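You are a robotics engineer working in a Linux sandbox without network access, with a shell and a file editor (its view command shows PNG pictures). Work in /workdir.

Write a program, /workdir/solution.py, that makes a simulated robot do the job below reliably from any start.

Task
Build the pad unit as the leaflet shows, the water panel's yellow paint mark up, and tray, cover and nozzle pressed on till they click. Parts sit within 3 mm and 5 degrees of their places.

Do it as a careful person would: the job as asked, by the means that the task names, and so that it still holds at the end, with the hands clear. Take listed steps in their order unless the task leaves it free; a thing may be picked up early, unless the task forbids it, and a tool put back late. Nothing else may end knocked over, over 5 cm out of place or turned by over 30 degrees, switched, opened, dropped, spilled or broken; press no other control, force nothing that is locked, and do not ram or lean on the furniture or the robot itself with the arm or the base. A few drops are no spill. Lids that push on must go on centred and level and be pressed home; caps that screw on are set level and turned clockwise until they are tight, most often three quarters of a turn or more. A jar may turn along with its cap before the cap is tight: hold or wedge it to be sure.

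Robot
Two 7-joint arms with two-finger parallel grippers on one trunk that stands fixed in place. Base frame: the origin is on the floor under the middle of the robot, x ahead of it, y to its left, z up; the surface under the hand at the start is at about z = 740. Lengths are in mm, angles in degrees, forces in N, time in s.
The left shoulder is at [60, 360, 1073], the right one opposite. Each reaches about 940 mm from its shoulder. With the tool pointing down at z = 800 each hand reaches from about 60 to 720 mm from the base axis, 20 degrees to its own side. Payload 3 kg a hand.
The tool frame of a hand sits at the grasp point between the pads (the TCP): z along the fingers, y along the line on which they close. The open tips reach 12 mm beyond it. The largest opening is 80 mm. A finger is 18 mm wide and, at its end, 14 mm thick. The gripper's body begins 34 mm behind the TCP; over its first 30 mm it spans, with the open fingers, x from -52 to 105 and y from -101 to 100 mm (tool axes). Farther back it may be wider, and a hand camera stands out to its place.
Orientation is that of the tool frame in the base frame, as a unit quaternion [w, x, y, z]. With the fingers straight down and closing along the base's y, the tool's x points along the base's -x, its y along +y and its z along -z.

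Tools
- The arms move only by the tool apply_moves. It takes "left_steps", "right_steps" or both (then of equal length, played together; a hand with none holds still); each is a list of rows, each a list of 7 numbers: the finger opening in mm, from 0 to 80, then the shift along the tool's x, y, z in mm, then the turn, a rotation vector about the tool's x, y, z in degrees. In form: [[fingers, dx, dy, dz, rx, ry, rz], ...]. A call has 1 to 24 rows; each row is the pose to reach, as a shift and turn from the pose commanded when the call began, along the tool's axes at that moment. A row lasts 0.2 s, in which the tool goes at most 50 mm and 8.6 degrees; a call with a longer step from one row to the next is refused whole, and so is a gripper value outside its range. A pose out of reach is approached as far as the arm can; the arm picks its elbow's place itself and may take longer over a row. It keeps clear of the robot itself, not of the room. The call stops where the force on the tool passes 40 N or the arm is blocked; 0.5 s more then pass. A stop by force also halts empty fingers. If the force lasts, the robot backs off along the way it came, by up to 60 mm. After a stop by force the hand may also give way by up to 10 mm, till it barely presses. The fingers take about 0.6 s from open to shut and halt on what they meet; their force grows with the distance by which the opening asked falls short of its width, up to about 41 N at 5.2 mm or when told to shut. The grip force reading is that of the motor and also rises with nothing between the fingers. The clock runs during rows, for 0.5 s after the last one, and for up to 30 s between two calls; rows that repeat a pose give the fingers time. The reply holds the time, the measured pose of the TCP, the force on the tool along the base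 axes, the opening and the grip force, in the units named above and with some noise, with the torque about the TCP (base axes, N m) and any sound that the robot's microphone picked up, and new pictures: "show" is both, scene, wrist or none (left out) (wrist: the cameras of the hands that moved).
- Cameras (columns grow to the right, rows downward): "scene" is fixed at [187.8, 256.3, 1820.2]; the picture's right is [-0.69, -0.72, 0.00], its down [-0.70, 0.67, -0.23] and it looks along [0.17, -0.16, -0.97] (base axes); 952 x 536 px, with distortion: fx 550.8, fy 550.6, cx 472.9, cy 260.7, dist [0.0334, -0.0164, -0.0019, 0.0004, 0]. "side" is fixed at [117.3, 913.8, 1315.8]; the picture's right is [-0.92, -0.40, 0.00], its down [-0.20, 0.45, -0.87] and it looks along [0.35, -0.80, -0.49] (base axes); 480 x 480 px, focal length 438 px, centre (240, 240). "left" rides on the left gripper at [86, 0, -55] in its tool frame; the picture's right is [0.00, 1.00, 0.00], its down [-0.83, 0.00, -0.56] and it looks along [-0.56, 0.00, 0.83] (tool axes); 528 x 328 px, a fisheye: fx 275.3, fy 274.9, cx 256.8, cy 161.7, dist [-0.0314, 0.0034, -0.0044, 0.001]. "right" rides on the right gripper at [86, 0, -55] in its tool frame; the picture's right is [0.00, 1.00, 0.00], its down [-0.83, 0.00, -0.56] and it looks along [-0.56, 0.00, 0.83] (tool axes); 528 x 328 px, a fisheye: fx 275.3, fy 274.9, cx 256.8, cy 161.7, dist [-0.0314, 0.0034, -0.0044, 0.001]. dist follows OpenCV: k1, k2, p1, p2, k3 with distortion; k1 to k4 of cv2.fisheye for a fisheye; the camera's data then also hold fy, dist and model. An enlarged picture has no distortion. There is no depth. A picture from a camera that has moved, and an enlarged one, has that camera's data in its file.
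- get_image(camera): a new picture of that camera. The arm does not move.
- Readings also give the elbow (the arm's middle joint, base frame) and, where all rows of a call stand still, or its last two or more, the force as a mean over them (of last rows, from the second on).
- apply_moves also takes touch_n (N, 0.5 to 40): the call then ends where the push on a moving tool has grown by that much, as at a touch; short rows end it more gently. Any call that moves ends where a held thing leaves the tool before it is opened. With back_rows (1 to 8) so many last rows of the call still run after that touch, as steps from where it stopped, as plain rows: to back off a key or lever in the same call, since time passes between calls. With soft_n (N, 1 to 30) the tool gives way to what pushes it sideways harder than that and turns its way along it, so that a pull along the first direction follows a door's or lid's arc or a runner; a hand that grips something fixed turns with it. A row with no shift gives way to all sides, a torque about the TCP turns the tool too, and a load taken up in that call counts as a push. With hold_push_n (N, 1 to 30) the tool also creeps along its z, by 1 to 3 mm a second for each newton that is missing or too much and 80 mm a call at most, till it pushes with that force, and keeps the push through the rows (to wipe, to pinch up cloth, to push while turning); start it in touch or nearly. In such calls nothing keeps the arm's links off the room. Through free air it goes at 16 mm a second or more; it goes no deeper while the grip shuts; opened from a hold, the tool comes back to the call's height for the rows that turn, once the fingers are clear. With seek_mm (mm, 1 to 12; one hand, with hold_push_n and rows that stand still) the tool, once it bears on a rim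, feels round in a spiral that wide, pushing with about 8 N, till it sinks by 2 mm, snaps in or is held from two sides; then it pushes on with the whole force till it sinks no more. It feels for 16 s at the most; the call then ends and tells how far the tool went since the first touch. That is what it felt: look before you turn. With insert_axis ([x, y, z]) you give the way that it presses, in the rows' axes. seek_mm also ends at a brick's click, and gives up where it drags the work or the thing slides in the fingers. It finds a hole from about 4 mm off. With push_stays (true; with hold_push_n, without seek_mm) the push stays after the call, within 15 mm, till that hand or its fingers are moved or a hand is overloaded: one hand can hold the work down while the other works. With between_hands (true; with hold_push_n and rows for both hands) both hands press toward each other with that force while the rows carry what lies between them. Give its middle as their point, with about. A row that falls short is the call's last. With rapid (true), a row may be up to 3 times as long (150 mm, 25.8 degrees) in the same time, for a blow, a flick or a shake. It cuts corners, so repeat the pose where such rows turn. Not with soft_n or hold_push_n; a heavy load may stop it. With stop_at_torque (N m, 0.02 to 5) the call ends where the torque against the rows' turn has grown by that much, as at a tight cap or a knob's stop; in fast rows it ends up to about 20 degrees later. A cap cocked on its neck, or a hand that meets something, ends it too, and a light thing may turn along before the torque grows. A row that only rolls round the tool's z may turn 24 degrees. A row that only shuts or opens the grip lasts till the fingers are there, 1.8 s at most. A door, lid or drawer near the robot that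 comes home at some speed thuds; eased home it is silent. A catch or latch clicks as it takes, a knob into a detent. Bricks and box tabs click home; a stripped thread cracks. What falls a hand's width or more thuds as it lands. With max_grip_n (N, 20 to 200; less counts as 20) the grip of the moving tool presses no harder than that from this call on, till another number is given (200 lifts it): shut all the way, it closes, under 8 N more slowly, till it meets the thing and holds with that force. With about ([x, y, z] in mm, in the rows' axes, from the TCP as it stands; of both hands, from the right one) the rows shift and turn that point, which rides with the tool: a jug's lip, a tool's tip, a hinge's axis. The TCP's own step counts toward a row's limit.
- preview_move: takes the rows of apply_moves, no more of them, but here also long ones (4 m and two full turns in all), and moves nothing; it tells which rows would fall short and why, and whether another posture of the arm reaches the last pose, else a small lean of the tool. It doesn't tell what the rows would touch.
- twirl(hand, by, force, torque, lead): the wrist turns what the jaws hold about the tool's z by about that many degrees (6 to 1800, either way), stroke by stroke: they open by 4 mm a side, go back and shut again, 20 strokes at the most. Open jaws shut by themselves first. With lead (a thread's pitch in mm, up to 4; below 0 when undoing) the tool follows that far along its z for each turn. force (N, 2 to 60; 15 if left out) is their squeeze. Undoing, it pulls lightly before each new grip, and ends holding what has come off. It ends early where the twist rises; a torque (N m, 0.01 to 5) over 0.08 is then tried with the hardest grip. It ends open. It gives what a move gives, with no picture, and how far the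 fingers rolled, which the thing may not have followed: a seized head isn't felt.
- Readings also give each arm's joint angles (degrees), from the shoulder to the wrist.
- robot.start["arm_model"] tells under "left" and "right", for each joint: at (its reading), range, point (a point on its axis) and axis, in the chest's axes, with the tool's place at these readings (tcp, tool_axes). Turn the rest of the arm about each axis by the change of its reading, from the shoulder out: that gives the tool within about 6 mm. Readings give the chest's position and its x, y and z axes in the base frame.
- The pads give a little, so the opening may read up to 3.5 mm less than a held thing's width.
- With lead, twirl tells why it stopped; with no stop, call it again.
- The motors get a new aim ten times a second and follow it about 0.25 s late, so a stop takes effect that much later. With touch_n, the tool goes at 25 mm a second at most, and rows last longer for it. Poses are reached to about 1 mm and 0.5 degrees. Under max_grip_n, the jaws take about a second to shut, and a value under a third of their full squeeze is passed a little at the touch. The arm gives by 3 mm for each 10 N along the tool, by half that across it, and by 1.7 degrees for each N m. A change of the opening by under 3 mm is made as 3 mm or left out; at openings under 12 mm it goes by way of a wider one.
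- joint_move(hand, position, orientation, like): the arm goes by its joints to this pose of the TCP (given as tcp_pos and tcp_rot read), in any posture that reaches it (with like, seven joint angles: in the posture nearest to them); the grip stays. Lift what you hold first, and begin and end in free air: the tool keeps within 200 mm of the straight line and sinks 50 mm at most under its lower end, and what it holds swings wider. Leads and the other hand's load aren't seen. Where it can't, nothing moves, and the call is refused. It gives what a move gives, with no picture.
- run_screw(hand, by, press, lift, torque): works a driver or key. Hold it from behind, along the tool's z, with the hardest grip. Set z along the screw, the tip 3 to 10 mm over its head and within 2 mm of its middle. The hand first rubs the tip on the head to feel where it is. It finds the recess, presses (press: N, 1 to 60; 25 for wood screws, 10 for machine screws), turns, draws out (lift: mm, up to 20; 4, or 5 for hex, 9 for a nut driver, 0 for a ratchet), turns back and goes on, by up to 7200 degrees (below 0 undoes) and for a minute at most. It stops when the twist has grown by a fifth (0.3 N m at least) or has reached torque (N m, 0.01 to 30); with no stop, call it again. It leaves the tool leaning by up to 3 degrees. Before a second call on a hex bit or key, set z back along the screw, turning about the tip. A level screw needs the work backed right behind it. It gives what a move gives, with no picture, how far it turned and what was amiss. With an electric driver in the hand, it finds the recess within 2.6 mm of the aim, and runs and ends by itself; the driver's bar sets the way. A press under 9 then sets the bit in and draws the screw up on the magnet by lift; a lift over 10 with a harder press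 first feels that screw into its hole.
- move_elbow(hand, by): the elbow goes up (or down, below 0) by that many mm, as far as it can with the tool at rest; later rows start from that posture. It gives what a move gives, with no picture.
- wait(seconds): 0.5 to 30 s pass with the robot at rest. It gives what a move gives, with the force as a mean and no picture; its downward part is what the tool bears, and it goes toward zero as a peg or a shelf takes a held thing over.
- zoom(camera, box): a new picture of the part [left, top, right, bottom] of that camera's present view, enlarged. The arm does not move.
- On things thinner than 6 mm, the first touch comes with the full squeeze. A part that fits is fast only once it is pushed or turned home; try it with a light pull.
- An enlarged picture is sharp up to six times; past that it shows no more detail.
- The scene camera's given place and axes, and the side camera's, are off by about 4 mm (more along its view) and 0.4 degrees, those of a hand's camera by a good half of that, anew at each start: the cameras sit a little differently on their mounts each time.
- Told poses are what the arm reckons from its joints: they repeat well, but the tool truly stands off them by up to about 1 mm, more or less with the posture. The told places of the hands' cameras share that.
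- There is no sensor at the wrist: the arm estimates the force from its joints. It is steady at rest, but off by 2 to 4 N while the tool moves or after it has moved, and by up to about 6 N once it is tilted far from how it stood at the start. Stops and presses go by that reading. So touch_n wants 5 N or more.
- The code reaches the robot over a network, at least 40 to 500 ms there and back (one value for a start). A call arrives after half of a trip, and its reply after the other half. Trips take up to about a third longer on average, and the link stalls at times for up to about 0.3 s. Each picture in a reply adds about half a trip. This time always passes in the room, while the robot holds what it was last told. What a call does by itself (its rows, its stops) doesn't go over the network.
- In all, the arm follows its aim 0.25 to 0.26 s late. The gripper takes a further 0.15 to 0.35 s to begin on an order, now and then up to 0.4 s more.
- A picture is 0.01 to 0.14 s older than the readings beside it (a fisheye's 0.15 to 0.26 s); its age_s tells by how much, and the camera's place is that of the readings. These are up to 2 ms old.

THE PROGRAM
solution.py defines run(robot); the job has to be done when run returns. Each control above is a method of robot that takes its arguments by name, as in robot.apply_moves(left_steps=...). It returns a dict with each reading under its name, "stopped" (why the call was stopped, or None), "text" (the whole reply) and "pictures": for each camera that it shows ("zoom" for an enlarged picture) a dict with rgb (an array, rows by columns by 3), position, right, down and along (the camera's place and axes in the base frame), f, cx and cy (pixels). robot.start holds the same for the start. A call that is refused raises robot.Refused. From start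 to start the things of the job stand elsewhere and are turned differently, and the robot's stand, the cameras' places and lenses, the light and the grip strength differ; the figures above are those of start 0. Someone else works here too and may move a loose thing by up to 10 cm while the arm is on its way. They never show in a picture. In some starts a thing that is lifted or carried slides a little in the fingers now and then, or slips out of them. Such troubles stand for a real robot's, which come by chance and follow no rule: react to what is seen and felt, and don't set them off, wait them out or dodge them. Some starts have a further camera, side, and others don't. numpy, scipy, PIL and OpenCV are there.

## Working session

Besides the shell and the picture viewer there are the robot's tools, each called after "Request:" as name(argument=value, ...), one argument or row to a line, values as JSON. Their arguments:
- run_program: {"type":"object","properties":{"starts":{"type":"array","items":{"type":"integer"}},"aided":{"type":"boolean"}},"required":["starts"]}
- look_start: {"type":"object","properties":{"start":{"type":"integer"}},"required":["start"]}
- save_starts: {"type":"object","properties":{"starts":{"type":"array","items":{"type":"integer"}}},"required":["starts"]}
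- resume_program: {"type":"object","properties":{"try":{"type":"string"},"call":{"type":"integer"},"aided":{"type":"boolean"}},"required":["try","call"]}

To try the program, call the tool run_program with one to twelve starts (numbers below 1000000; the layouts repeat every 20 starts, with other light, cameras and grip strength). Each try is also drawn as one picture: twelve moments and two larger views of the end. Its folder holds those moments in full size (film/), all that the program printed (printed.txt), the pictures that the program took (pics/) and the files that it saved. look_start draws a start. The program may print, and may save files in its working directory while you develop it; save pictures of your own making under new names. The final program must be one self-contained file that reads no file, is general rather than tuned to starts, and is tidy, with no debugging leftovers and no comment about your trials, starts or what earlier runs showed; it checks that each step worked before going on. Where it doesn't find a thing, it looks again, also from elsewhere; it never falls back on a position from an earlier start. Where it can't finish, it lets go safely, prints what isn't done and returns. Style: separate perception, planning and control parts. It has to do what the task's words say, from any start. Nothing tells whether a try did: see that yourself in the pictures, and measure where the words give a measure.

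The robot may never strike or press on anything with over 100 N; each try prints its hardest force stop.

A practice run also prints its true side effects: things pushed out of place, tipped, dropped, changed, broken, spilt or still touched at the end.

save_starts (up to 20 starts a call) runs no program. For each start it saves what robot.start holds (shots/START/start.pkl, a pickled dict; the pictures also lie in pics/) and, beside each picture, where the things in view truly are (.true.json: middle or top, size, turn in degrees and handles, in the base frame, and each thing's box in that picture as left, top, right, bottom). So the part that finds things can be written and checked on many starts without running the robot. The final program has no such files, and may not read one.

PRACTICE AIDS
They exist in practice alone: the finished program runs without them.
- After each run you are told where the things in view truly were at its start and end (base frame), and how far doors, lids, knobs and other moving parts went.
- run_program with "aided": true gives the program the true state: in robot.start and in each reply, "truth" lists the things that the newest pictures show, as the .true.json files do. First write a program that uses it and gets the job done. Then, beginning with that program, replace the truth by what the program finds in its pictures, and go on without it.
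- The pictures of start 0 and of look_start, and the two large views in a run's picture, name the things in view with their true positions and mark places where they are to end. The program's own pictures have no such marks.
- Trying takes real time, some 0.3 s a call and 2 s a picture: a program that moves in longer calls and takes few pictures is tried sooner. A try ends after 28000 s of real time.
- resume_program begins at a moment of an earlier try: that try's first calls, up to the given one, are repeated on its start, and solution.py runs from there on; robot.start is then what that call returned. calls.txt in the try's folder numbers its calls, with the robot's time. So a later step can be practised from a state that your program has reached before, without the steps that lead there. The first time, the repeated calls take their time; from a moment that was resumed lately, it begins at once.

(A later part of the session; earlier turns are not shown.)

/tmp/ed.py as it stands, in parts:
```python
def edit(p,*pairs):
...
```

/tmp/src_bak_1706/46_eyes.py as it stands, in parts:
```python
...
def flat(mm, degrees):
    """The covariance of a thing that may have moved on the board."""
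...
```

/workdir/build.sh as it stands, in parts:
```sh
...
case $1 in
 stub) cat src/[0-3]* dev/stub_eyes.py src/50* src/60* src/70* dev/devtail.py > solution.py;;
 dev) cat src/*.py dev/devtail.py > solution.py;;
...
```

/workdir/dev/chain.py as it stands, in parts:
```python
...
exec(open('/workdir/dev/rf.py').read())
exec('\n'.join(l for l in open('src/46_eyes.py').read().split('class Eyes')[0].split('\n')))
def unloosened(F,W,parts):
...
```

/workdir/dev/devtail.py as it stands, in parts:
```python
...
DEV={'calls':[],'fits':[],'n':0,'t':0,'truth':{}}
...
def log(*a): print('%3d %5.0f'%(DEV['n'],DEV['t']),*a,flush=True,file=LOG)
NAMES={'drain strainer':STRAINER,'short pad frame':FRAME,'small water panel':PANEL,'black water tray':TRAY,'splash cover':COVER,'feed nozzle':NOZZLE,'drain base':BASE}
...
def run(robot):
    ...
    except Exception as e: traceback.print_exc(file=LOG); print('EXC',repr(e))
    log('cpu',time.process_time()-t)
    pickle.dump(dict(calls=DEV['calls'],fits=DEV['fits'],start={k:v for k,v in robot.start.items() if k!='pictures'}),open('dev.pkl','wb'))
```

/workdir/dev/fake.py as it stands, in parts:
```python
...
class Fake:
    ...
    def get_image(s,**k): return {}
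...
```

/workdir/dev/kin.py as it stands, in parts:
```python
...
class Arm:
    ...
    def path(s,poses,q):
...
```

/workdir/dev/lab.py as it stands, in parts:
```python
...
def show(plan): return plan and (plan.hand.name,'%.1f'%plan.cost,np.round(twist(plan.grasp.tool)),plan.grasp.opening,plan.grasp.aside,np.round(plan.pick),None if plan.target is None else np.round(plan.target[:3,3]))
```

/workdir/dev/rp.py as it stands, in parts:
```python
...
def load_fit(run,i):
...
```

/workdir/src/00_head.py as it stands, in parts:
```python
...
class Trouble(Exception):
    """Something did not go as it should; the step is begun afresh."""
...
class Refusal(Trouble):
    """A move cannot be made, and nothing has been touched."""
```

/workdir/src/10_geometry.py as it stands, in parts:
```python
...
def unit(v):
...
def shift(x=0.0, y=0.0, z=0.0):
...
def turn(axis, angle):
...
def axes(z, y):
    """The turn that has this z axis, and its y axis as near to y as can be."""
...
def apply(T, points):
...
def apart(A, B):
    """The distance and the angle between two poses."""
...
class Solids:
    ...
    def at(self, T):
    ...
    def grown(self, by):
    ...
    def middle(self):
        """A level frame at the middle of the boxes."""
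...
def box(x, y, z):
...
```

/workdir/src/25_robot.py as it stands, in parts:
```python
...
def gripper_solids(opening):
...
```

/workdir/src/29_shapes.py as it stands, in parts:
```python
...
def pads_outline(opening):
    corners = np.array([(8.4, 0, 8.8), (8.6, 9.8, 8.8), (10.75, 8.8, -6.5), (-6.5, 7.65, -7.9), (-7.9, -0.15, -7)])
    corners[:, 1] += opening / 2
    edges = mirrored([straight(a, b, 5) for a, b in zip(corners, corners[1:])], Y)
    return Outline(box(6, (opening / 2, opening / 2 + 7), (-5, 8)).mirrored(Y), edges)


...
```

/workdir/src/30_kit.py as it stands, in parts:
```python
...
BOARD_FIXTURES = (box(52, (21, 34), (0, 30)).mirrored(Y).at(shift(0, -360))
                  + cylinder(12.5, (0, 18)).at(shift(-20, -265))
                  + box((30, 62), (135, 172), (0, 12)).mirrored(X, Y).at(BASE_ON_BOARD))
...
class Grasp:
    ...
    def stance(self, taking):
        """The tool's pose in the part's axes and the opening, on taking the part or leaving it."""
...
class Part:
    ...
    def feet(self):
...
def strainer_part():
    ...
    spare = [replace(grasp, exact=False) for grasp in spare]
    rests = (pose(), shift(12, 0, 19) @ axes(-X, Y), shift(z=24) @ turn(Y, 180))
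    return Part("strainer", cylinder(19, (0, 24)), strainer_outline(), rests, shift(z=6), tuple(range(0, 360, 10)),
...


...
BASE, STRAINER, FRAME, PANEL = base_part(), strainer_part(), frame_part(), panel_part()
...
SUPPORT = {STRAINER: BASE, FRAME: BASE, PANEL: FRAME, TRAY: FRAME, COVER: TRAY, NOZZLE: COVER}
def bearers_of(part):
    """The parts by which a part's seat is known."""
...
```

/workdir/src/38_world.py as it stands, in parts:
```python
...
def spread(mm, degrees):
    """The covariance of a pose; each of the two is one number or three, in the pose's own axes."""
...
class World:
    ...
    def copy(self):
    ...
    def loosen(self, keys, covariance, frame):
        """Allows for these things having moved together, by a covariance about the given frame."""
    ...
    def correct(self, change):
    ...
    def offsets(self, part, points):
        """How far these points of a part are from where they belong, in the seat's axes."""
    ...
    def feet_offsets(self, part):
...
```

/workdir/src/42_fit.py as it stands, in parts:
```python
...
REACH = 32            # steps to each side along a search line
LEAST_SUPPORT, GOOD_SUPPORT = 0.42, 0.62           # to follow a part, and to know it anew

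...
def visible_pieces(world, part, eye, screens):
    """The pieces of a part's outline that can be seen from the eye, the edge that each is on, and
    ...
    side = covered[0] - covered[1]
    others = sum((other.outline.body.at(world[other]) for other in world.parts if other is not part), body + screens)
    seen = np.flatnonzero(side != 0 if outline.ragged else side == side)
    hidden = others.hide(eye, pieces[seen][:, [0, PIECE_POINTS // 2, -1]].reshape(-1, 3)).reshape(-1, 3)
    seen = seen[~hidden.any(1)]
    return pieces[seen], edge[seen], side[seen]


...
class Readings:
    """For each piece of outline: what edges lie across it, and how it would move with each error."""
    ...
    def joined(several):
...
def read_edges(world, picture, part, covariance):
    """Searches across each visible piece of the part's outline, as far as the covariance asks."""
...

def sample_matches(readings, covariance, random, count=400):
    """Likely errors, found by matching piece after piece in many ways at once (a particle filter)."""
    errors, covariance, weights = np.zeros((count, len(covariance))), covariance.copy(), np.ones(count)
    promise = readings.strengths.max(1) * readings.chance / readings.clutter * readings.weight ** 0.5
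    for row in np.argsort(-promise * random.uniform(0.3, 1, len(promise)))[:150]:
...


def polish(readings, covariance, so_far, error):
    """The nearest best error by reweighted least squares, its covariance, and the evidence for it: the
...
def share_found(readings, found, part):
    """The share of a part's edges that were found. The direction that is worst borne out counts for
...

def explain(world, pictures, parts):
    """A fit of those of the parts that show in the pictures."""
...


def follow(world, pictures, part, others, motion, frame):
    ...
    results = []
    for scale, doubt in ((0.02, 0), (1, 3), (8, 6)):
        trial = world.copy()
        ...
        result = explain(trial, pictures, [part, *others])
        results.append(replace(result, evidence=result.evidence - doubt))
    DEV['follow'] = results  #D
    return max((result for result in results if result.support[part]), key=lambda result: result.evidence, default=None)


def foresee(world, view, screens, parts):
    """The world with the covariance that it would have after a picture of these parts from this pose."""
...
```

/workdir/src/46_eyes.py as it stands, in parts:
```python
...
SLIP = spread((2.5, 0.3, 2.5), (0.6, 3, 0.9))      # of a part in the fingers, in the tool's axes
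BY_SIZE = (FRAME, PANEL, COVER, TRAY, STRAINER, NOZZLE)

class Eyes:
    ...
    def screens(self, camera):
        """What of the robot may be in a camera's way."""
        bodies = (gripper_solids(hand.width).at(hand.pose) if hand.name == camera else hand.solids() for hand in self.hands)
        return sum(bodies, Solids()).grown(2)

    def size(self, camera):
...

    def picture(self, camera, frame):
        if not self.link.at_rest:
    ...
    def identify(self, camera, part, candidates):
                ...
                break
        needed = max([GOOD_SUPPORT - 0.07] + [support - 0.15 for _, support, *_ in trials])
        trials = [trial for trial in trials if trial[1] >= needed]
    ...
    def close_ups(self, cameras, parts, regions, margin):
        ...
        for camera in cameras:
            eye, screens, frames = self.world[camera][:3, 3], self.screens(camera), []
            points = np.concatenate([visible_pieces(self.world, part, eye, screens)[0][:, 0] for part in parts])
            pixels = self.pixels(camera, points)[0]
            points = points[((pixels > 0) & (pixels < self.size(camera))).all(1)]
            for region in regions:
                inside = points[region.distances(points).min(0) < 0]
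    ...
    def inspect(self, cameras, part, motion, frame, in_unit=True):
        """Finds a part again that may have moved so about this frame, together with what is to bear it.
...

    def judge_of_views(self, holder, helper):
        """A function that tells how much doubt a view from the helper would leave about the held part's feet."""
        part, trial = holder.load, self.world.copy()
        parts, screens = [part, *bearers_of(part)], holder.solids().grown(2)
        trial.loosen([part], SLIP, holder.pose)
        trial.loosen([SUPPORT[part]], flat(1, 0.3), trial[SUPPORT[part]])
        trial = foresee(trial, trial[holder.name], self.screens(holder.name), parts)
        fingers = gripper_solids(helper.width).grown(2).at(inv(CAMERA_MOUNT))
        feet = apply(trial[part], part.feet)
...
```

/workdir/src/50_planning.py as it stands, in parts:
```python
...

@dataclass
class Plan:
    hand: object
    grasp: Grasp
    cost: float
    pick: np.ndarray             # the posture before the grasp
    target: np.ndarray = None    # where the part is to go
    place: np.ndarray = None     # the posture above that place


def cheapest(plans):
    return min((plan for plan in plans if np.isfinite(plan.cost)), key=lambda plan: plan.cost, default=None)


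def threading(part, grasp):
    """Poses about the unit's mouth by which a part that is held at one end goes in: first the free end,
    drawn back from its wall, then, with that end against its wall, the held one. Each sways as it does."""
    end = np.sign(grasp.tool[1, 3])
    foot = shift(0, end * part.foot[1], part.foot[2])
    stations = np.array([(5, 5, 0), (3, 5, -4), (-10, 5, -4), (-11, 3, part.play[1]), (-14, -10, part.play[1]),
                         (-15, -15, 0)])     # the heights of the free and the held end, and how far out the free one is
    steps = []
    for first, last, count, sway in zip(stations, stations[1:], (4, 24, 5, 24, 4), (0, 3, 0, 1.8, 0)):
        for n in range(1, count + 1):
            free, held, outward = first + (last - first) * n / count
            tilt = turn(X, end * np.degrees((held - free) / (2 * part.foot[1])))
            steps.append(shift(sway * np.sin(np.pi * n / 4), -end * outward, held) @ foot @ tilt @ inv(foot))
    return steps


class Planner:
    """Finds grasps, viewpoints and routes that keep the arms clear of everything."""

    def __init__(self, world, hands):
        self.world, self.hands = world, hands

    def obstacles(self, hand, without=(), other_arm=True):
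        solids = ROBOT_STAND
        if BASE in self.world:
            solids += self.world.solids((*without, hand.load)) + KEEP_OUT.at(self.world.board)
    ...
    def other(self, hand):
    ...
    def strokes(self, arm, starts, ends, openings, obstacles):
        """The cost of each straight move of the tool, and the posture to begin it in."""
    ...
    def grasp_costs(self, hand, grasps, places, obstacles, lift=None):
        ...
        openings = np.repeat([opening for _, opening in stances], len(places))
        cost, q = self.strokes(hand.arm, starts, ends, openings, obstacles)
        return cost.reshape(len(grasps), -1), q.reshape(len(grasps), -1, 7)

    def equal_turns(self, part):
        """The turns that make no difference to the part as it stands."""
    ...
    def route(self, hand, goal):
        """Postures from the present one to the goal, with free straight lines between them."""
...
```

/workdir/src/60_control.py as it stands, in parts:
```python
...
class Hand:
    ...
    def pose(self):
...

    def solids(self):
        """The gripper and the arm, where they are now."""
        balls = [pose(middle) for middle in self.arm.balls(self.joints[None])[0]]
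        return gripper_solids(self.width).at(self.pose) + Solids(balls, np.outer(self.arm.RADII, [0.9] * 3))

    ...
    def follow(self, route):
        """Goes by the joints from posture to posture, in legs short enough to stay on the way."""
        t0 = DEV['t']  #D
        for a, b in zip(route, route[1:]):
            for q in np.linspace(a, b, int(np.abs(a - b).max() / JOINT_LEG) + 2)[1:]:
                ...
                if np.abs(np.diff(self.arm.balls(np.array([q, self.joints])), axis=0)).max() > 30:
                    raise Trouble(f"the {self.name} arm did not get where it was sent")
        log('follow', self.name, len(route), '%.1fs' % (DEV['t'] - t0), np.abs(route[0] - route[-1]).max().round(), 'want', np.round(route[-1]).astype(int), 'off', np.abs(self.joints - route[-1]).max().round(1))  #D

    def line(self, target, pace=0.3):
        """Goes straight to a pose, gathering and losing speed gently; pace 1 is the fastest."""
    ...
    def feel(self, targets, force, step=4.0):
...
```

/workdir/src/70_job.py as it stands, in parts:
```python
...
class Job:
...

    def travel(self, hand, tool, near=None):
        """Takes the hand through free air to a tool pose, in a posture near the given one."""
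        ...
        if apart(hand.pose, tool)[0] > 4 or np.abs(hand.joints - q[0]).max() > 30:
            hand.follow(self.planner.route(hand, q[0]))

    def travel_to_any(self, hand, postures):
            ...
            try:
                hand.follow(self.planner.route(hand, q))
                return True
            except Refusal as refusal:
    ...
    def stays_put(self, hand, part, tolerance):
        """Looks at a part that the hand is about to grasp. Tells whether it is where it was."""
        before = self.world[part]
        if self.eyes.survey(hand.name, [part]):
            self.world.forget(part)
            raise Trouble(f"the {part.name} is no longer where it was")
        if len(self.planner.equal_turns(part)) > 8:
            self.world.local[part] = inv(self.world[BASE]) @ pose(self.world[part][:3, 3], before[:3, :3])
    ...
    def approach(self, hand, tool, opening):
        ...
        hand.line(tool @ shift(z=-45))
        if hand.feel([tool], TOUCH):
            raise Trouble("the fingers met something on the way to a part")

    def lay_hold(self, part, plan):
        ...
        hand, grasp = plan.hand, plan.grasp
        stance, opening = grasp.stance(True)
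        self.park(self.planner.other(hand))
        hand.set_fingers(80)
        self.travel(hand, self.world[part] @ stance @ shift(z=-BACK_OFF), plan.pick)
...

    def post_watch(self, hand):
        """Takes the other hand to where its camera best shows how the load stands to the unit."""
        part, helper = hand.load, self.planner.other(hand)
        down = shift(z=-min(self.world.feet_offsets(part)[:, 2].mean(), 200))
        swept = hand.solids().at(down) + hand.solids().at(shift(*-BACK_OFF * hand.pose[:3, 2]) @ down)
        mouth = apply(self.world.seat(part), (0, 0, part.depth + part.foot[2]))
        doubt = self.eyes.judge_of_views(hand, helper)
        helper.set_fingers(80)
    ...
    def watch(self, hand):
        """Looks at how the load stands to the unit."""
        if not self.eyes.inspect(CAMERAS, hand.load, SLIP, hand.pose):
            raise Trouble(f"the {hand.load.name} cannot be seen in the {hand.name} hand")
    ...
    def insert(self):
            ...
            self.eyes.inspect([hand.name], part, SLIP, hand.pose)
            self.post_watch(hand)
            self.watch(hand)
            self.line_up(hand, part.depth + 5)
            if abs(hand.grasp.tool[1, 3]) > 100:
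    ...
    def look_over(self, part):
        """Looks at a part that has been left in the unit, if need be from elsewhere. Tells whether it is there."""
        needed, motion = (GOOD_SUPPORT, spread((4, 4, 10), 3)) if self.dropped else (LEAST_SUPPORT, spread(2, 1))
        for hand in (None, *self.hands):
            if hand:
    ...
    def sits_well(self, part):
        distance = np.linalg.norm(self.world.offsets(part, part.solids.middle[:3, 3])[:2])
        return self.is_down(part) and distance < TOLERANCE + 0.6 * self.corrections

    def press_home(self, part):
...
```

View /workdir/v/m.png

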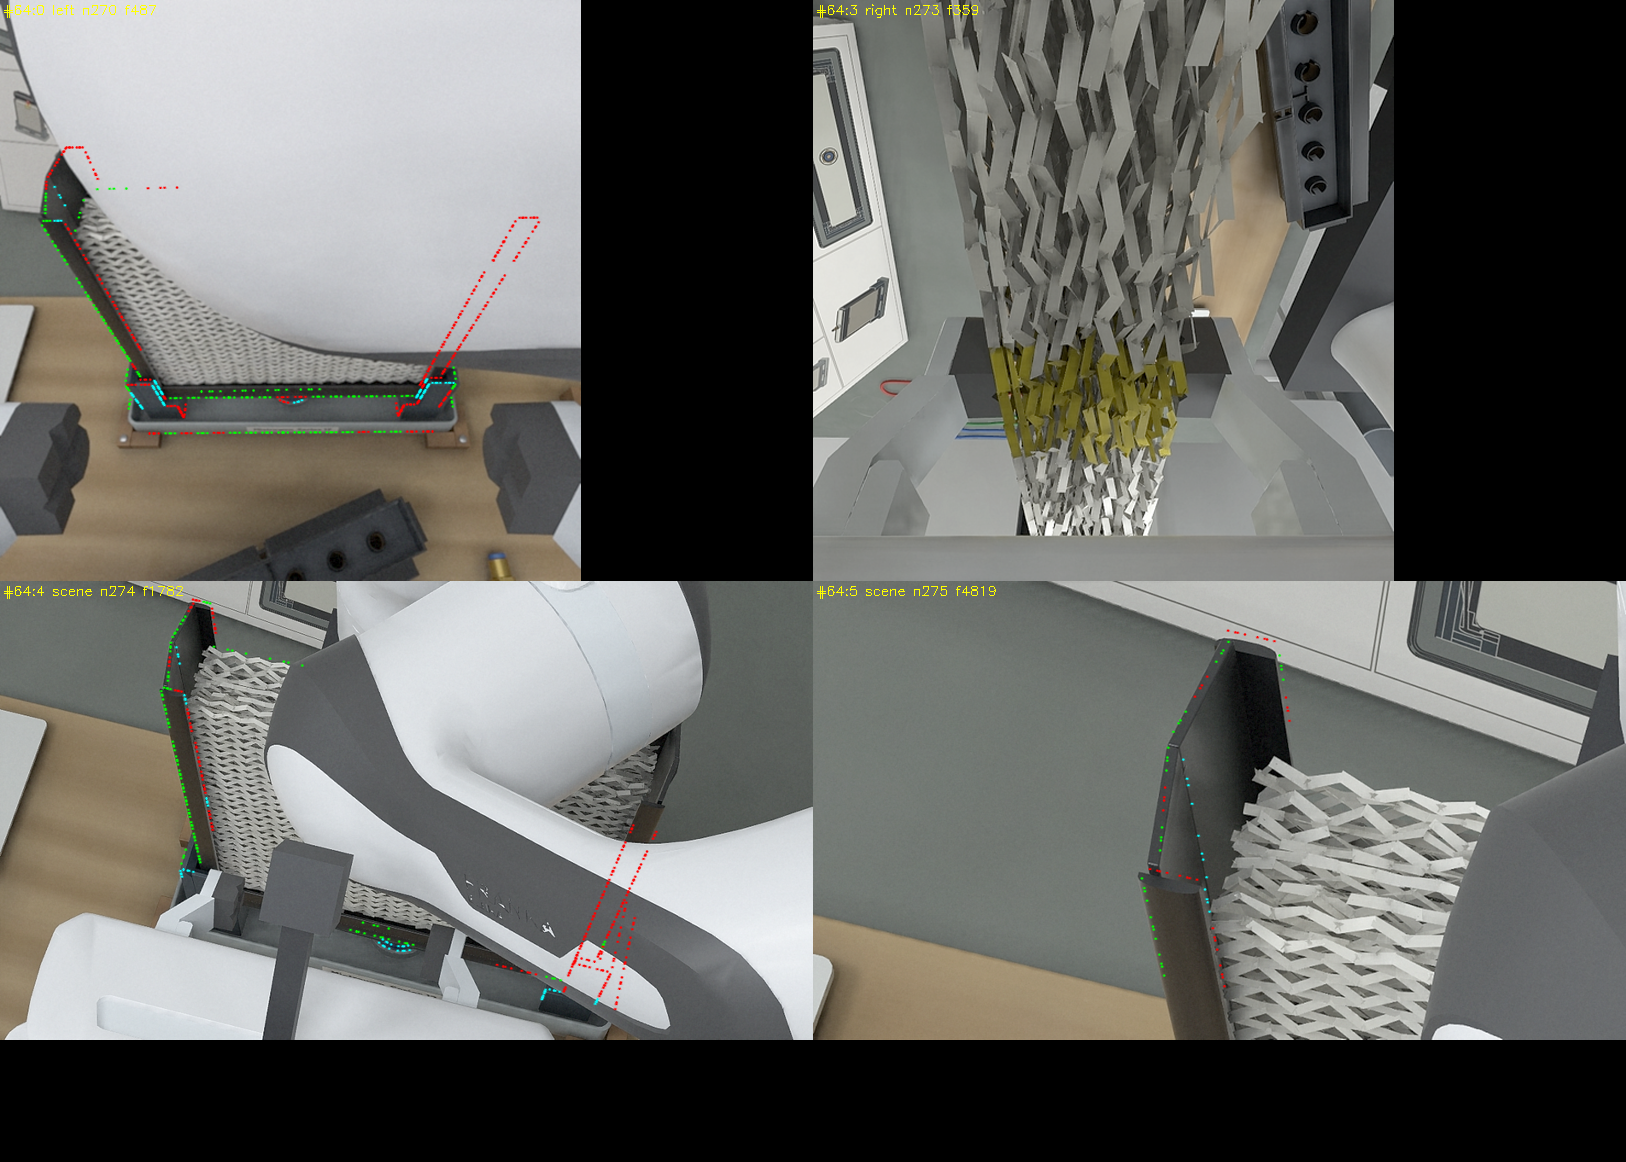

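```bash
cd /workdir; export OMP_NUM_THREADS=1; cat > /tmp/e.py <<'EOF'
import sys; sys.path.insert(0,'dev')
from ed import edit
def between(f,a,b,new):
    s=open(f).read(); i=s.index(a); j=s.index(b,i) if b else len(s); open(f,'w').write(s[:i]+new+s[j:])
edit('src/29_shapes.py',
("[(8.4, 0, 8.8), (8.6, 9.8, 8.8), (10.75, 8.8, -6.5), (-6.5, 7.65, -7.9), (-7.9, -0.15, -7)]",
 "[(7.2, 0, 10.6), (7.4, 9.8, 10.6), (9.55, 8.8, -4.7), (-7.7, 7.65, -6.1), (-9.1, -0.15, -5.2)]"),
("box(6, (opening / 2, opening / 2 + 7), (-5, 8))","box((-7, 5), (opening / 2, opening / 2 + 7), (-3, 10))"))
edit('src/30_kit.py',("rests = (pose(), shift(12, 0, 19) @ axes(-X, Y), shift(z=24) @ turn(Y, 180))","rests = (pose(), shift(12, 0, 19) @ axes(-X, Y))"))
edit('src/42_fit.py',
("""    others = sum((other.outline.body.at(world[other]) for other in world.parts if other is not part), body + screens)
""","""    others = sum((other.outline.body.at(world[other]) for other in world.parts if other is not part), body + screens)
    if BASE in world:
        others += BOARD_FIXTURES.at(world.board)
"""),
("def sample_matches(readings, covariance, random, count=400):","def sample_matches(readings, covariance, count=400):"),
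("    promise = readings.strengths","    random = np.random.default_rng(0)\n    promise = readings.strengths"),
("""    for scale, doubt in ((0.02, 0), (1, 3), (8, 6)):""","""    for scale, doubt, needed in ((0.02, 0, LEAST_SUPPORT), (1, 3, LEAST_SUPPORT), (8, 6, FAIR_SUPPORT)):"""),
("""        results.append(replace(result, evidence=result.evidence - doubt))
    DEV['follow'] = results  #D
    return max((result for result in results if result.support[part]), key=lambda result: result.evidence, default=None)
""","""        result.evidence -= doubt
        DEV['follow'] = DEV.get('follow', []) * (doubt > 0) + [result]  #D
        if result.support[part] >= needed:
            results.append(result)
    return max(results, key=lambda result: result.evidence, default=None)
"""),
("LEAST_SUPPORT, GOOD_SUPPORT = 0.42, 0.62           # to follow a part, and to know it anew",
 "LEAST_SUPPORT, FAIR_SUPPORT, GOOD_SUPPORT = 0.42, 0.55, 0.62       # to follow a part, to know it anew, to look no farther"))
between('src/42_fit.py',"@dataclass\nclass Fit:","def explain(",'''@dataclass
class Fit:
    world: World          # as it is in the light of some pictures
    support: dict         # for each part, the share of its edges that were found
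    evidence: float
    error: np.ndarray     # by which the world was corrected
    reach: np.ndarray     # the covariance within which a better fit may still lie


def improve(world, pictures, parts, last, search=True):
    """The distinct fits that are found from an earlier one on, the best first."""
    found = [read_edges(last.world, picture, part, last.reach) for picture in pictures for part in parts]
    if not any(found):
        return [last]
    readings, fits = Readings.joined(filter(None, found)), []
    starts = [last.error, *(last.error + sample_matches(readings, last.reach) if search else ())]
    optima = [polish(readings, world.covariance, last.error, start) for start in starts]
    for error, left, evidence, odds in sorted(optima, key=lambda optimum: -optimum[2]):
        if all(np.abs(readings.slopes @ (error - other.error) / readings.width).max() > 5 for other in fits):
            trial = world.copy()
            trial.correct(error)
            trial.covariance = (left + left.T) / 2
            support = {part: share_found(readings, odds / (1 + odds), part) for part in parts}
            fits.append(Fit(trial, support, evidence, error, 4 * left + 0.03 * last.reach))
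    return fits


def fit(world, pictures, parts):
    """Fits the outlines of these parts to the pictures. If the first part fits poorly, other ways are tried."""
    fits, start = [], Fit(world.copy(), dict.fromkeys(parts, 0.0), 0.0, np.zeros(len(world.covariance)), world.covariance)
    for rough in improve(world, pictures, parts, start)[:3]:
        better = improve(world, pictures, parts, rough)[0]
        fits.append(improve(world, pictures, parts, better, search=False)[0])
        if all(fits[-1].support[part] >= GOOD_SUPPORT for part in parts[:1]):
            break
    return max(fits, key=lambda one: one.evidence)


''')
edit('src/46_eyes.py',
("needed = max([GOOD_SUPPORT - 0.07]","needed = max([FAIR_SUPPORT]"),
("""        bodies = (gripper_solids(hand.width).at(hand.pose) if hand.name == camera else hand.solids() for hand in self.hands)
""","""        bodies = (gripper_solids(hand.width).at(hand.pose) if hand.name == camera else hand.solids(ARM_BULK)
                  for hand in self.hands)
"""),
("BY_SIZE = (","ARM_BULK = 15.0                                    # by which an arm may hide more than its model does\nBY_SIZE = ("),
("""    def picture(self, camera, frame):""",'''    def in_sight(self, camera, part):
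        """The points of a part's outline that a camera should show."""
        points = visible_pieces(self.world, part, self.world[camera][:3, 3], self.screens(camera))[0][:, 0]
        pixels = self.pixels(camera, points)[0]
        return points[((pixels > 0) & (pixels < self.size(camera))).all(1)]

    def picture(self, camera, frame):'''),
("""            eye, screens, frames = self.world[camera][:3, 3], self.screens(camera), []
            points = np.concatenate([visible_pieces(self.world, part, eye, screens)[0][:, 0] for part in parts])
            pixels = self.pixels(camera, points)[0]
            points = points[((pixels > 0) & (pixels < self.size(camera))).all(1)]
""","""            points, frames = np.concatenate([self.in_sight(camera, part) for part in parts]), []
"""),
('''    def judge_of_views(self, holder, helper):
        """A function that tells how much doubt a view from the helper would leave about the held part's feet."""
        part, trial = holder.load, self.world.copy()
        parts, screens = [part, *bearers_of(part)], holder.solids().grown(2)
        trial.loosen([part], SLIP, holder.pose)
        trial.loosen([SUPPORT[part]], flat(1, 0.3), trial[SUPPORT[part]])
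        trial = foresee(trial, trial[holder.name], self.screens(holder.name), parts)
''','''    def judge_of_views(self, holder, helper, sink):
        """A function that tells how much doubt a view from the helper would leave about the held part's
        feet, once the holder has gone down by `sink` mm."""
        part, trial, down = holder.load, self.world.copy(), shift(z=-sink)
        parts, screens = [part, *bearers_of(part)], holder.solids(ARM_BULK).grown(2).at(down)
        trial.local[trial.carrier[holder.tool]] = down @ holder.told
        trial.loosen([part], SLIP, trial[holder.tool])
        trial.loosen([SUPPORT[part]], flat(1, 0.3), trial[SUPPORT[part]])
        trial = foresee(trial, trial[holder.name], gripper_solids(holder.width).grown(2).at(trial[holder.tool]), parts)
'''))
edit('src/60_control.py',
('''    def solids(self):
        """The gripper and the arm, where they are now."""''','''    def solids(self, bulk=0.0):
        """The gripper and the arm, the latter thicker by `bulk`, where they are now."""'''),
("np.outer(self.arm.RADII, [0.9] * 3))","np.outer(self.arm.RADII, [0.9] * 3) + bulk)"),
('''        """Goes by the joints from posture to posture, in legs short enough to stay on the way."""''',
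 '''        """Goes by the joints from posture to posture, in legs short enough to stay on the way.

        Stops, and tells so, if the arm takes another posture than the one asked."""'''),
("""                    raise Trouble(f"the {self.name} arm did not get where it was sent")
""","""                    log('diverted', np.round(q), np.round(self.joints))  #D
                    return False
"""),
("np.abs(self.joints - route[-1]).max().round(1))  #D\n","np.abs(self.joints - route[-1]).max().round(1))  #D\n        return True\n"))
edit('src/50_planning.py',
("        self.world, self.hands = world, hands\n","        self.world, self.hands = world, hands\n        self.tried = []          # tool poses of grasps, so that one that fails is not chosen again and again\n"),
("""        cost, q = self.strokes(hand.arm, starts, ends, openings, obstacles)
""","""        cost, q = self.strokes(hand.arm, starts, ends, openings, obstacles)
        for tool in self.tried:
            cost += 1.5 * (np.abs((ends - tool)[:, :3] @ np.diag([25, 25, 25, 1])).max((1, 2)) < 7)
"""))
edit('src/70_job.py',
("""            hand.follow(self.planner.route(hand, q[0]))
""","""            self.go(hand, q[0])
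"""),
("                hand.follow(self.planner.route(hand, q))\n","                self.go(hand, q)\n"),
("    def travel(self, hand, tool, near=None):",'''    def go(self, hand, posture):
        if not any(hand.follow(self.planner.route(hand, posture)) for _ in range(3)):
            raise Refusal(f"the {hand.name} arm did not get where it was sent")

    def travel(self, hand, tool, near=None):'''),
("""        before = self.world[part]
        if self.eyes.survey""","""        before = self.world[part]
        if len(self.eyes.in_sight(hand.name, part)) < 8:
            log('out of sight')  #D
            return True
        if self.eyes.survey"""),
('''"""Looks at a part that the hand is about to grasp. Tells whether it is where it was."""''',
 '''"""Looks at a part that the hand is about to grasp. Tells whether it is where it was, as far as can be seen."""'''),
("        if hand.feel([tool], TOUCH):\n","        if hand.feel([tool], TOUCH) and hand.feel([tool], 1.5 * TOUCH):\n"),
("""        stance, opening = grasp.stance(True)
""","""        stance, opening = grasp.stance(True)
        self.planner.tried.append(self.world[part] @ stance)
"""),
('''    def post_watch(self, hand):
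        """Takes the other hand to where its camera best shows how the load stands to the unit."""
        part, helper = hand.load, self.planner.other(hand)
        down = shift(z=-min(self.world.feet_offsets(part)[:, 2].mean(), 200))
''','''    def post_watch(self, hand, height):
        """Takes the other hand to where its camera best shows how the load, at this height, stands to the unit."""
        part, helper = hand.load, self.planner.other(hand)
        now = self.world.feet_offsets(part)[:, 2].mean()
        down = shift(z=-min(now, 200))
'''),
("self.eyes.judge_of_views(hand, helper)","self.eyes.judge_of_views(hand, helper, now - height)"),
("""            self.post_watch(hand)
            self.watch(hand)
            self.line_up(hand, part.depth + 5)""","""            self.post_watch(hand, part.depth + 5)
            self.watch(hand)
            self.line_up(hand, part.depth + 5)"""),
("""            self.post_watch(hand)
            self.watch(hand)
            self.line_up(hand, 15)""","""            self.post_watch(hand, 15)
            self.watch(hand)
            self.line_up(hand, 15)"""),
("        if not self.eyes.inspect(CAMERAS, hand.load, SLIP, hand.pose):","        if not self.eyes.inspect(CAMERAS, hand.load, SLIP / 6 if hand.grasp.second else SLIP, hand.pose):"),
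("""        needed, motion = (GOOD_SUPPORT, spread((4, 4, 10), 3)) if self.dropped else (LEAST_SUPPORT, spread(2, 1))
""","""        needed, motion = (GOOD_SUPPORT, spread((4, 4, 10), 3)) if self.dropped else (LEAST_SUPPORT, spread(1.2, 0.5))
"""),
("""        distance = np.linalg.norm(self.world.offsets(part, part.solids.middle[:3, 3])[:2])
        return self.is_down(part) and distance < TOLERANCE + 0.6 * self.corrections
""","""        middle = part.solids.middle[None, :3, 3]
        doubt = self.world.doubt(part, SUPPORT[part], apply(self.world[part], middle))
        distance = np.linalg.norm((np.abs(self.world.offsets(part, middle)[0]) - doubt / 2).clip(0)[:2])
        return self.is_down(part) and distance < TOLERANCE + 0.6 * self.corrections
"""))
edit('dev/devtail.py',
("    log('cpu',time.process_time()-t)\n","""    log('cpu',time.process_time()-t)
    if 'truth' in robot.start:
        T={t['name']:t for t in robot.get_image(camera='scene').get('truth',[])}
        b=np.array((T.get('drain base') or DEV['truth'][BASE][1])['centre'])
        log('END base',b,*['%s %s'%(NAMES[k].name,np.array(t['centre'])-b) for k,t in T.items() if k in NAMES and NAMES[k] is not BASE])
"""))
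EOF
python /tmp/e.py; ./build.sh dev; cat > /tmp/t.py <<'EOF'
exec(open('/workdir/dev/rp.py').read())
W,T,pics,parts=load_fit('024_start34',9); R=fit(W,pics,parts); print(R.support.values(),R.evidence,apart(W[parts[0]],R.world[parts[0]]))
EOF
python /tmp/t.py; python dev/chain.py 024_start36 78 84
```

```text
2301 solution.py
dict_values([np.float64(0.792240570617468)]) -5.125182489397842 (np.float64(6.425307653225658), np.float64(2.349133665920156))
78 nozzle      s         0.83:  2* 0.83: -5  0.85: -9  [ 0.4 -0.6 -1.1] -> [ 0.4 -0.6 -1.1] d0.3/0.1
79 nozzle      r         0.86:  2* 0.87: -4  0.88: -8  [ 0.2 -0.4 -1.1] -> [ 0.2 -0.4 -1.1] d0.3/0.1
80 nozzle      r         0.78: -0* 0.78: -6  0.79:-11  [-16.5  -7.4  -1.1] -> [-0.1 -0.3 -1. ] d0.3/0.1
81 nozzle      r         0.85:  2* 0.85: -4  0.86: -9  [ 0.1  0.  -1.2] -> [ 0.  -0.4 -1.1] d0.1/0.3
82 nozzle      r         0.86:  3* 0.86: -3  0.88: -8  [ 0.2  0.  -1.1] -> [ 0.2 -0.2 -1. ] d0.2/0.1
83 nozzle      r         0.78: -0* 0.75: -7  0.79:-11  [-15.2  -3.6  -1.2] -> [-0.2 -0.2 -1.1] d0.3/0.1
```

Request:
run_program(
  starts=[34,36,40,41,42,43,44,45,46,47,48,49],
  aided=true,
)

```text
start 34: the program ran to its end; ended at 812 s after 665 calls; force stops 0; side effects: none; picture: runs/025_start34/film.png
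truly, at the start (base frame, mm): drain strainer middle [501.0, -175.0, 764.0], turned 177.0 degrees; short pad frame middle [529.0, 307.0, 780.0], turned -90.0 degrees; small water panel middle [530.0, -330.0, 878.0], turned -33.0 degrees; black water tray middle [414.0, -68.0, 777.0], turned -85.0 degrees; splash cover middle [555.0, 307.0, 765.0], turned 0.0 degrees; feed nozzle middle [574.0, -202.0, 762.0], turned -98.0 degrees; drain base middle [590.0, -15.0, 804.0], turned -90.0 degrees; pad leaflet middle [909.0, 163.0, 873.0], turned -95.0 degrees; pad kit board middle [530.0, 30.0, 761.0], turned -90.0 degrees
truly, at the end (base frame, mm): drain strainer middle [589.0, -14.0, 770.0], turned 174.0 degrees; short pad frame middle [590.0, -14.0, 933.0], turned -90.0 degrees; small water panel middle [590.0, -14.0, 938.0], turned -90.0 degrees; black water tray middle [417.0, -66.0, 781.0], turned -86.0 degrees; splash cover middle [555.0, 307.0, 765.0], turned 0.0 degrees; feed nozzle middle [574.0, -202.0, 762.0], turned -98.0 degrees
Trouble: the tray slipped out of the fingers.
Trouble: the tray was not found.
Trouble: the tray was not found.
Trouble: the tray was not found.
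Trouble: the tray was not found.
Trouble: the tray was not found.
Trouble: the tray was not found.
Trouble: the tray was not found.
Not mounted: tray, cover, nozzle

start 36: the program ran to its end; ended at 770 s after 462 calls; force stops 0; side effects: none; picture: runs/025_start36/film.png
truly, at the start (base frame, mm): drain strainer middle [364.0, -120.0, 764.0], turned 161.0 degrees; short pad frame middle [429.0, 407.0, 780.0], turned -90.0 degrees; small water panel middle [430.0, -230.0, 878.0], turned -32.0 degrees; black water tray middle [330.0, 85.0, 777.0], turned -90.0 degrees; splash cover middle [455.0, 407.0, 765.0], turned 0.0 degrees; feed nozzle middle [457.0, -181.0, 762.0], turned 69.0 degrees; pad leaflet middle [767.0, 297.0, 873.0], turned -99.0 degrees; blue work t-shirt middle [658.0, -408.0, 788.0], its own corners (two of the hem, then the upper outer ends) [[649.0, -315.0, 749.0], [677.0, -419.0, 746.0], [528.0, -328.0, 756.0], [717.0, -339.0, 745.0]], the middle of its top edge [625.0, -517.0, 749.0], 12% lying open; drain base middle [490.0, 85.0, 804.0], turned -90.0 degrees; white laundry tote middle [635.0, -416.0, 777.0], turned -180.0 degrees; pad kit board middle [430.0, 130.0, 761.0], turned -90.0 degrees
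truly, at the end (base frame, mm): drain strainer middle [490.0, 85.0, 770.0], turned -170.0 degrees; short pad frame middle [491.0, 86.0, 933.0], turned -90.0 degrees; small water panel middle [491.0, 87.0, 938.0], turned -90.0 degrees; black water tray middle [491.0, 86.0, 1065.0], turned -90.0 degrees; splash cover middle [491.0, 86.0, 1096.0], turned -90.0 degrees; feed nozzle middle [491.0, 86.0, 1117.0], turned 91.0 degrees
Trouble: the fingers met something on the way to a part.
The pad unit is built.

start 40: the program ran to its end; ended at 516 s after 423 calls; force stops 0; side effects: none; picture: runs/025_start40/film.png
truly, at the start (base frame, mm): drain strainer middle [353.0, -117.0, 764.0], turned -45.0 degrees; short pad frame middle [429.0, 407.0, 780.0], turned -90.0 degrees; small water panel middle [430.0, -230.0, 878.0], turned -30.0 degrees; black water tray middle [323.0, 119.0, 777.0], turned 72.0 degrees; splash cover middle [455.0, 407.0, 765.0], turned 0.0 degrees; feed nozzle middle [475.0, -164.0, 762.0], turned -156.0 degrees; drain base middle [490.0, 85.0, 804.0], turned -90.0 degrees; pad leaflet middle [794.0, 247.0, 873.0], turned -97.0 degrees; pad kit board middle [430.0, 130.0, 761.0], turned -90.0 degrees
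truly, at the end (base frame, mm): drain strainer middle [490.0, 86.0, 770.0], turned -13.0 degrees; short pad frame middle [490.0, 86.0, 933.0], turned -90.0 degrees; small water panel middle [489.0, 86.0, 938.0], turned -90.0 degrees; black water tray middle [490.0, 86.0, 1065.0], turned -90.0 degrees; splash cover middle [490.0, 86.0, 1096.0], turned -90.0 degrees; feed nozzle middle [490.0, 86.0, 1117.0], turned 90.0 degrees
The pad unit is built.

start 41: the program ran to its end; ended at 594 s after 459 calls; force stops 0; side effects: none; picture: runs/025_start41/film.png
truly, at the start (base frame, mm): drain strainer middle [398.0, -201.0, 764.0], turned -165.0 degrees; short pad frame middle [529.0, 357.0, 780.0], turned -90.0 degrees; small water panel middle [530.0, -280.0, 878.0], turned -35.0 degrees; black water tray middle [474.0, -12.0, 777.0], turned -97.0 degrees; splash cover middle [555.0, 357.0, 765.0], turned 0.0 degrees; feed nozzle middle [471.0, -180.0, 762.0], turned -66.0 degrees; drain base middle [590.0, 35.0, 804.0], turned -90.0 degrees; blue work t-shirt middle [758.0, -458.0, 788.0], its own corners (two of the hem, then the upper outer ends) [[749.0, -365.0, 749.0], [777.0, -469.0, 746.0], [628.0, -378.0, 756.0], [817.0, -389.0, 745.0]], the middle of its top edge [725.0, -567.0, 749.0], 12% lying open; white laundry tote middle [735.0, -466.0, 777.0], turned -180.0 degrees; pad kit board middle [530.0, 80.0, 761.0], turned -90.0 degrees
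truly, at the end (base frame, mm): drain strainer middle [589.0, 36.0, 770.0], turned -152.0 degrees; short pad frame middle [590.0, 37.0, 933.0], turned -90.0 degrees; small water panel middle [589.0, 37.0, 938.0], turned -90.0 degrees; black water tray middle [590.0, 37.0, 1065.0], turned -90.0 degrees; splash cover middle [590.0, 37.0, 1096.0], turned -90.0 degrees; feed nozzle middle [590.0, 37.0, 1117.0], turned 89.0 degrees
The pad unit is built.

start 42: the program ran to its end; ended at 564 s after 456 calls; force stops 0; side effects: none; picture: runs/025_start42/film.png
truly, at the start (base frame, mm): drain strainer middle [486.0, -315.0, 764.0], turned 78.0 degrees; short pad frame middle [579.0, 207.0, 780.0], turned -90.0 degrees; small water panel middle [580.0, -430.0, 878.0], turned -37.0 degrees; black water tray middle [448.0, -145.0, 777.0], turned -85.0 degrees; splash cover middle [605.0, 207.0, 765.0], turned 0.0 degrees; feed nozzle middle [565.0, -12.0, 762.0], turned 179.0 degrees; pad leaflet middle [916.0, 32.0, 873.0], turned -81.0 degrees; drain base middle [640.0, -115.0, 804.0], turned -90.0 degrees; pad kit board middle [580.0, -70.0, 761.0], turned -90.0 degrees; red plug middle [674.0, 388.0, 747.0], turned -90.0 degrees; red plug middle [674.0, 412.0, 747.0], turned -90.0 degrees
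truly, at the end (base frame, mm): drain strainer middle [640.0, -115.0, 770.0], turned 160.0 degrees; short pad frame middle [640.0, -116.0, 933.0], turned -90.0 degrees; small water panel middle [639.0, -117.0, 938.0], turned -90.0 degrees; black water tray middle [640.0, -116.0, 1065.0], turned -90.0 degrees; splash cover middle [640.0, -116.0, 1096.0], turned -90.0 degrees; feed nozzle middle [640.0, -116.0, 1117.0], turned 90.0 degrees
The pad unit is built.

start 43: the program ran to its end; ended at 569 s after 413 calls; force stops 0; side effects: none; picture: runs/025_start43/film.png
truly, at the start (base frame, mm): drain strainer middle [491.0, -212.0, 764.0], turned -103.0 degrees; short pad frame middle [529.0, 357.0, 780.0], turned -90.0 degrees; small water panel middle [530.0, -280.0, 878.0], turned -32.0 degrees; black water tray middle [430.0, 35.0, 777.0], turned -90.0 degrees; splash cover middle [555.0, 357.0, 765.0], turned 0.0 degrees; feed nozzle middle [513.0, -92.0, 762.0], turned -69.0 degrees; drain base middle [590.0, 35.0, 804.0], turned -90.0 degrees; pad kit board middle [530.0, 80.0, 761.0], turned -90.0 degrees; blue work t-shirt middle [758.0, -458.0, 788.0], its own corners (two of the hem, then the upper outer ends) [[749.0, -365.0, 749.0], [777.0, -469.0, 746.0], [628.0, -378.0, 756.0], [817.0, -389.0, 745.0]], the middle of its top edge [725.0, -567.0, 749.0], 12% lying open; white laundry tote middle [735.0, -466.0, 777.0], turned -180.0 degrees; pad leaflet middle [861.0, 260.0, 873.0], turned -80.0 degrees
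truly, at the end (base frame, mm): drain strainer middle [589.0, 36.0, 770.0], turned -62.0 degrees; short pad frame middle [591.0, 36.0, 933.0], turned -90.0 degrees; small water panel middle [591.0, 36.0, 938.0], turned -90.0 degrees; black water tray middle [591.0, 36.0, 1065.0], turned -90.0 degrees; splash cover middle [591.0, 36.0, 1096.0], turned -90.0 degrees; feed nozzle middle [591.0, 36.0, 1117.0], turned 70.0 degrees
The pad unit is built.

start 44: the program ran to its end; ended at 644 s after 503 calls; force stops 0; side effects: none; picture: runs/025_start44/film.png
truly, at the start (base frame, mm): drain strainer middle [528.0, -350.0, 764.0], turned 52.0 degrees; short pad frame middle [479.0, 207.0, 780.0], turned -90.0 degrees; small water panel middle [480.0, -430.0, 878.0], turned -28.0 degrees; black water tray middle [378.0, -150.0, 777.0], turned 97.0 degrees; splash cover middle [505.0, 207.0, 765.0], turned 0.0 degrees; feed nozzle middle [466.0, -132.0, 762.0], turned 87.0 degrees; drain base middle [540.0, -115.0, 804.0], turned -90.0 degrees; pad kit board middle [480.0, -70.0, 761.0], turned -90.0 degrees
truly, at the end (base frame, mm): drain strainer middle [541.0, -115.0, 770.0], turned 76.0 degrees; short pad frame middle [540.0, -114.0, 933.0], turned -90.0 degrees; small water panel middle [539.0, -115.0, 938.0], turned -90.0 degrees; black water tray middle [540.0, -114.0, 1065.0], turned -90.0 degrees; splash cover middle [540.0, -114.0, 1096.0], turned -90.0 degrees; feed nozzle middle [540.0, -113.0, 1117.0], turned -91.0 degrees
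Trouble: the nozzle slipped out of the fingers.
The pad unit is built.

start 45: the program ran to its end; ended at 651 s after 411 calls; force stops 0; side effects: none; picture: runs/025_start45/film.png
truly, at the start (base frame, mm): drain strainer middle [414.0, -208.0, 764.0], turned 7.0 degrees; short pad frame middle [479.0, 307.0, 780.0], turned -90.0 degrees; small water panel middle [480.0, -330.0, 878.0], turned -64.0 degrees; black water tray middle [349.0, -38.0, 777.0], turned 102.0 degrees; splash cover middle [505.0, 307.0, 765.0], turned 0.0 degrees; feed nozzle middle [369.0, -264.0, 762.0], turned -73.0 degrees; drain base middle [540.0, -15.0, 804.0], turned -90.0 degrees; pad kit board middle [480.0, 30.0, 761.0], turned -90.0 degrees; pad leaflet middle [832.0, 147.0, 873.0], turned -99.0 degrees; blue work t-shirt middle [708.0, -508.0, 788.0], its own corners (two of the hem, then the upper outer ends) [[699.0, -415.0, 749.0], [727.0, -518.0, 746.0], [578.0, -427.0, 756.0], [767.0, -439.0, 745.0]], the middle of its top edge [676.0, -617.0, 749.0], 12% lying open; white laundry tote middle [685.0, -516.0, 777.0], turned -180.0 degrees; red plug middle [574.0, 488.0, 747.0], turned -90.0 degrees
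truly, at the end (base frame, mm): drain strainer middle [540.0, -14.0, 770.0], turned 58.0 degrees; short pad frame middle [539.0, -13.0, 933.0], turned -90.0 degrees; small water panel middle [537.0, -12.0, 938.0], turned -90.0 degrees; black water tray middle [539.0, -13.0, 1065.0], turned -90.0 degrees; splash cover middle [539.0, -13.0, 1096.0], turned -90.0 degrees; feed nozzle middle [539.0, -13.0, 1117.0], turned 90.0 degrees
The pad unit is built.

start 46: the program ran to its end; ended at 640 s after 476 calls; force stops 0; side effects: none; picture: runs/025_start46/film.png
truly, at the start (base frame, mm): drain strainer middle [298.0, -209.0, 764.0], turned -23.0 degrees; short pad frame middle [429.0, 357.0, 780.0], turned -90.0 degrees; small water panel middle [430.0, -280.0, 878.0], turned -40.0 degrees; black water tray middle [330.0, 35.0, 777.0], turned -90.0 degrees; splash cover middle [455.0, 357.0, 765.0], turned 0.0 degrees; feed nozzle middle [393.0, -139.0, 762.0], turned 38.0 degrees; pad leaflet middle [725.0, 214.0, 873.0], turned -93.0 degrees; drain base middle [490.0, 35.0, 804.0], turned -90.0 degrees; blue work t-shirt middle [658.0, -458.0, 788.0], its own corners (two of the hem, then the upper outer ends) [[649.0, -365.0, 749.0], [677.0, -469.0, 746.0], [528.0, -378.0, 756.0], [717.0, -389.0, 745.0]], the middle of its top edge [625.0, -567.0, 749.0], 12% lying open; white laundry tote middle [635.0, -466.0, 777.0], turned -180.0 degrees
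truly, at the end (base frame, mm): drain strainer middle [489.0, 36.0, 770.0], turned -22.0 degrees; short pad frame middle [491.0, 36.0, 933.0], turned -90.0 degrees; small water panel middle [492.0, 35.0, 938.0], turned 90.0 degrees; black water tray middle [491.0, 36.0, 1065.0], turned -90.0 degrees; splash cover middle [491.0, 36.0, 1096.0], turned -90.0 degrees; feed nozzle middle [491.0, 36.0, 1117.0], turned 90.0 degrees
Trouble: the panel cannot be seen in the right hand.
Trouble: joint_move was refused: it found no way there; nothing moved.
The pad unit is built.

start 47: the program ran to its end; ended at 581 s after 439 calls; force stops 0; side effects: none; picture: runs/025_start47/film.png
truly, at the start (base frame, mm): drain strainer middle [464.0, -275.0, 764.0], turned -105.0 degrees; short pad frame middle [529.0, 257.0, 780.0], turned -90.0 degrees; small water panel middle [530.0, -380.0, 878.0], turned -31.0 degrees; black water tray middle [430.0, -65.0, 777.0], turned -90.0 degrees; splash cover middle [555.0, 257.0, 765.0], turned 0.0 degrees; feed nozzle middle [560.0, -313.0, 762.0], turned -16.0 degrees; pad leaflet middle [848.0, 132.0, 873.0], turned -99.0 degrees; drain base middle [590.0, -65.0, 804.0], turned -90.0 degrees; pad kit board middle [530.0, -20.0, 761.0], turned -90.0 degrees
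truly, at the end (base frame, mm): drain strainer middle [590.0, -65.0, 770.0], turned -78.0 degrees; short pad frame middle [590.0, -65.0, 933.0], turned -90.0 degrees; small water panel middle [590.0, -65.0, 938.0], turned -90.0 degrees; black water tray middle [590.0, -65.0, 1065.0], turned -90.0 degrees; splash cover middle [590.0, -65.0, 1096.0], turned -90.0 degrees; feed nozzle middle [590.0, -65.0, 1117.0], turned 90.0 degrees
The pad unit is built.

start 48: the program ran to its end; ended at 779 s after 438 calls; force stops 0; side effects: none; picture: runs/025_start48/film.png
truly, at the start (base frame, mm): drain strainer middle [564.0, -323.0, 764.0], turned 104.0 degrees; short pad frame middle [529.0, 257.0, 780.0], turned -90.0 degrees; small water panel middle [530.0, -380.0, 878.0], turned -34.0 degrees; black water tray middle [430.0, -65.0, 777.0], turned -90.0 degrees; splash cover middle [555.0, 257.0, 765.0], turned 0.0 degrees; feed nozzle middle [473.0, -232.0, 762.0], turned 66.0 degrees; pad kit board middle [530.0, -20.0, 761.0], turned -90.0 degrees; drain base middle [590.0, -65.0, 804.0], turned -90.0 degrees; blue work t-shirt middle [758.0, -558.0, 788.0], its own corners (two of the hem, then the upper outer ends) [[749.0, -464.0, 749.0], [777.0, -568.0, 746.0], [628.0, -477.0, 756.0], [817.0, -489.0, 745.0]], the middle of its top edge [726.0, -667.0, 749.0], 12% lying open; white laundry tote middle [735.0, -566.0, 777.0], turned -180.0 degrees
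truly, at the end (base frame, mm): drain strainer middle [590.0, -65.0, 770.0], turned 165.0 degrees; short pad frame middle [589.0, -63.0, 933.0], turned -90.0 degrees; small water panel middle [588.0, -65.0, 938.0], turned -90.0 degrees; black water tray middle [589.0, -63.0, 1065.0], turned -90.0 degrees; splash cover middle [589.0, -63.0, 1096.0], turned -90.0 degrees; feed nozzle middle [589.0, -63.0, 1117.0], turned 89.0 degrees
The pad unit is built.

start 49: the program ran to its end; ended at 692 s after 503 calls; force stops 0; side effects: none; picture: runs/025_start49/film.png
truly, at the start (base frame, mm): drain strainer middle [468.0, -330.0, 764.0], turned -101.0 degrees; short pad frame middle [429.0, 207.0, 780.0], turned -90.0 degrees; small water panel middle [430.0, -430.0, 878.0], turned -29.0 degrees; black water tray middle [370.0, -82.0, 777.0], turned 95.0 degrees; splash cover middle [455.0, 207.0, 765.0], turned 0.0 degrees; feed nozzle middle [316.0, -275.0, 762.0], turned 12.0 degrees; drain base middle [490.0, -115.0, 804.0], turned -90.0 degrees; pad kit board middle [430.0, -70.0, 761.0], turned -90.0 degrees; pad leaflet middle [800.0, 21.0, 873.0], turned -101.0 degrees; blue work t-shirt middle [658.0, -608.0, 788.0], its own corners (two of the hem, then the upper outer ends) [[649.0, -515.0, 749.0], [677.0, -619.0, 746.0], [528.0, -528.0, 756.0], [717.0, -539.0, 745.0]], the middle of its top edge [625.0, -717.0, 749.0], 12% lying open; white laundry tote middle [635.0, -616.0, 777.0], turned -180.0 degrees
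truly, at the end (base frame, mm): drain strainer middle [489.0, -115.0, 770.0], turned -138.0 degrees; short pad frame middle [491.0, -115.0, 933.0], turned -90.0 degrees; small water panel middle [491.0, -115.0, 938.0], turned -90.0 degrees; black water tray middle [491.0, -115.0, 1065.0], turned -90.0 degrees; splash cover middle [491.0, -115.0, 1096.0], turned -90.0 degrees; feed nozzle middle [491.0, -114.0, 1117.0], turned 89.0 degrees
The pad unit is built.
```

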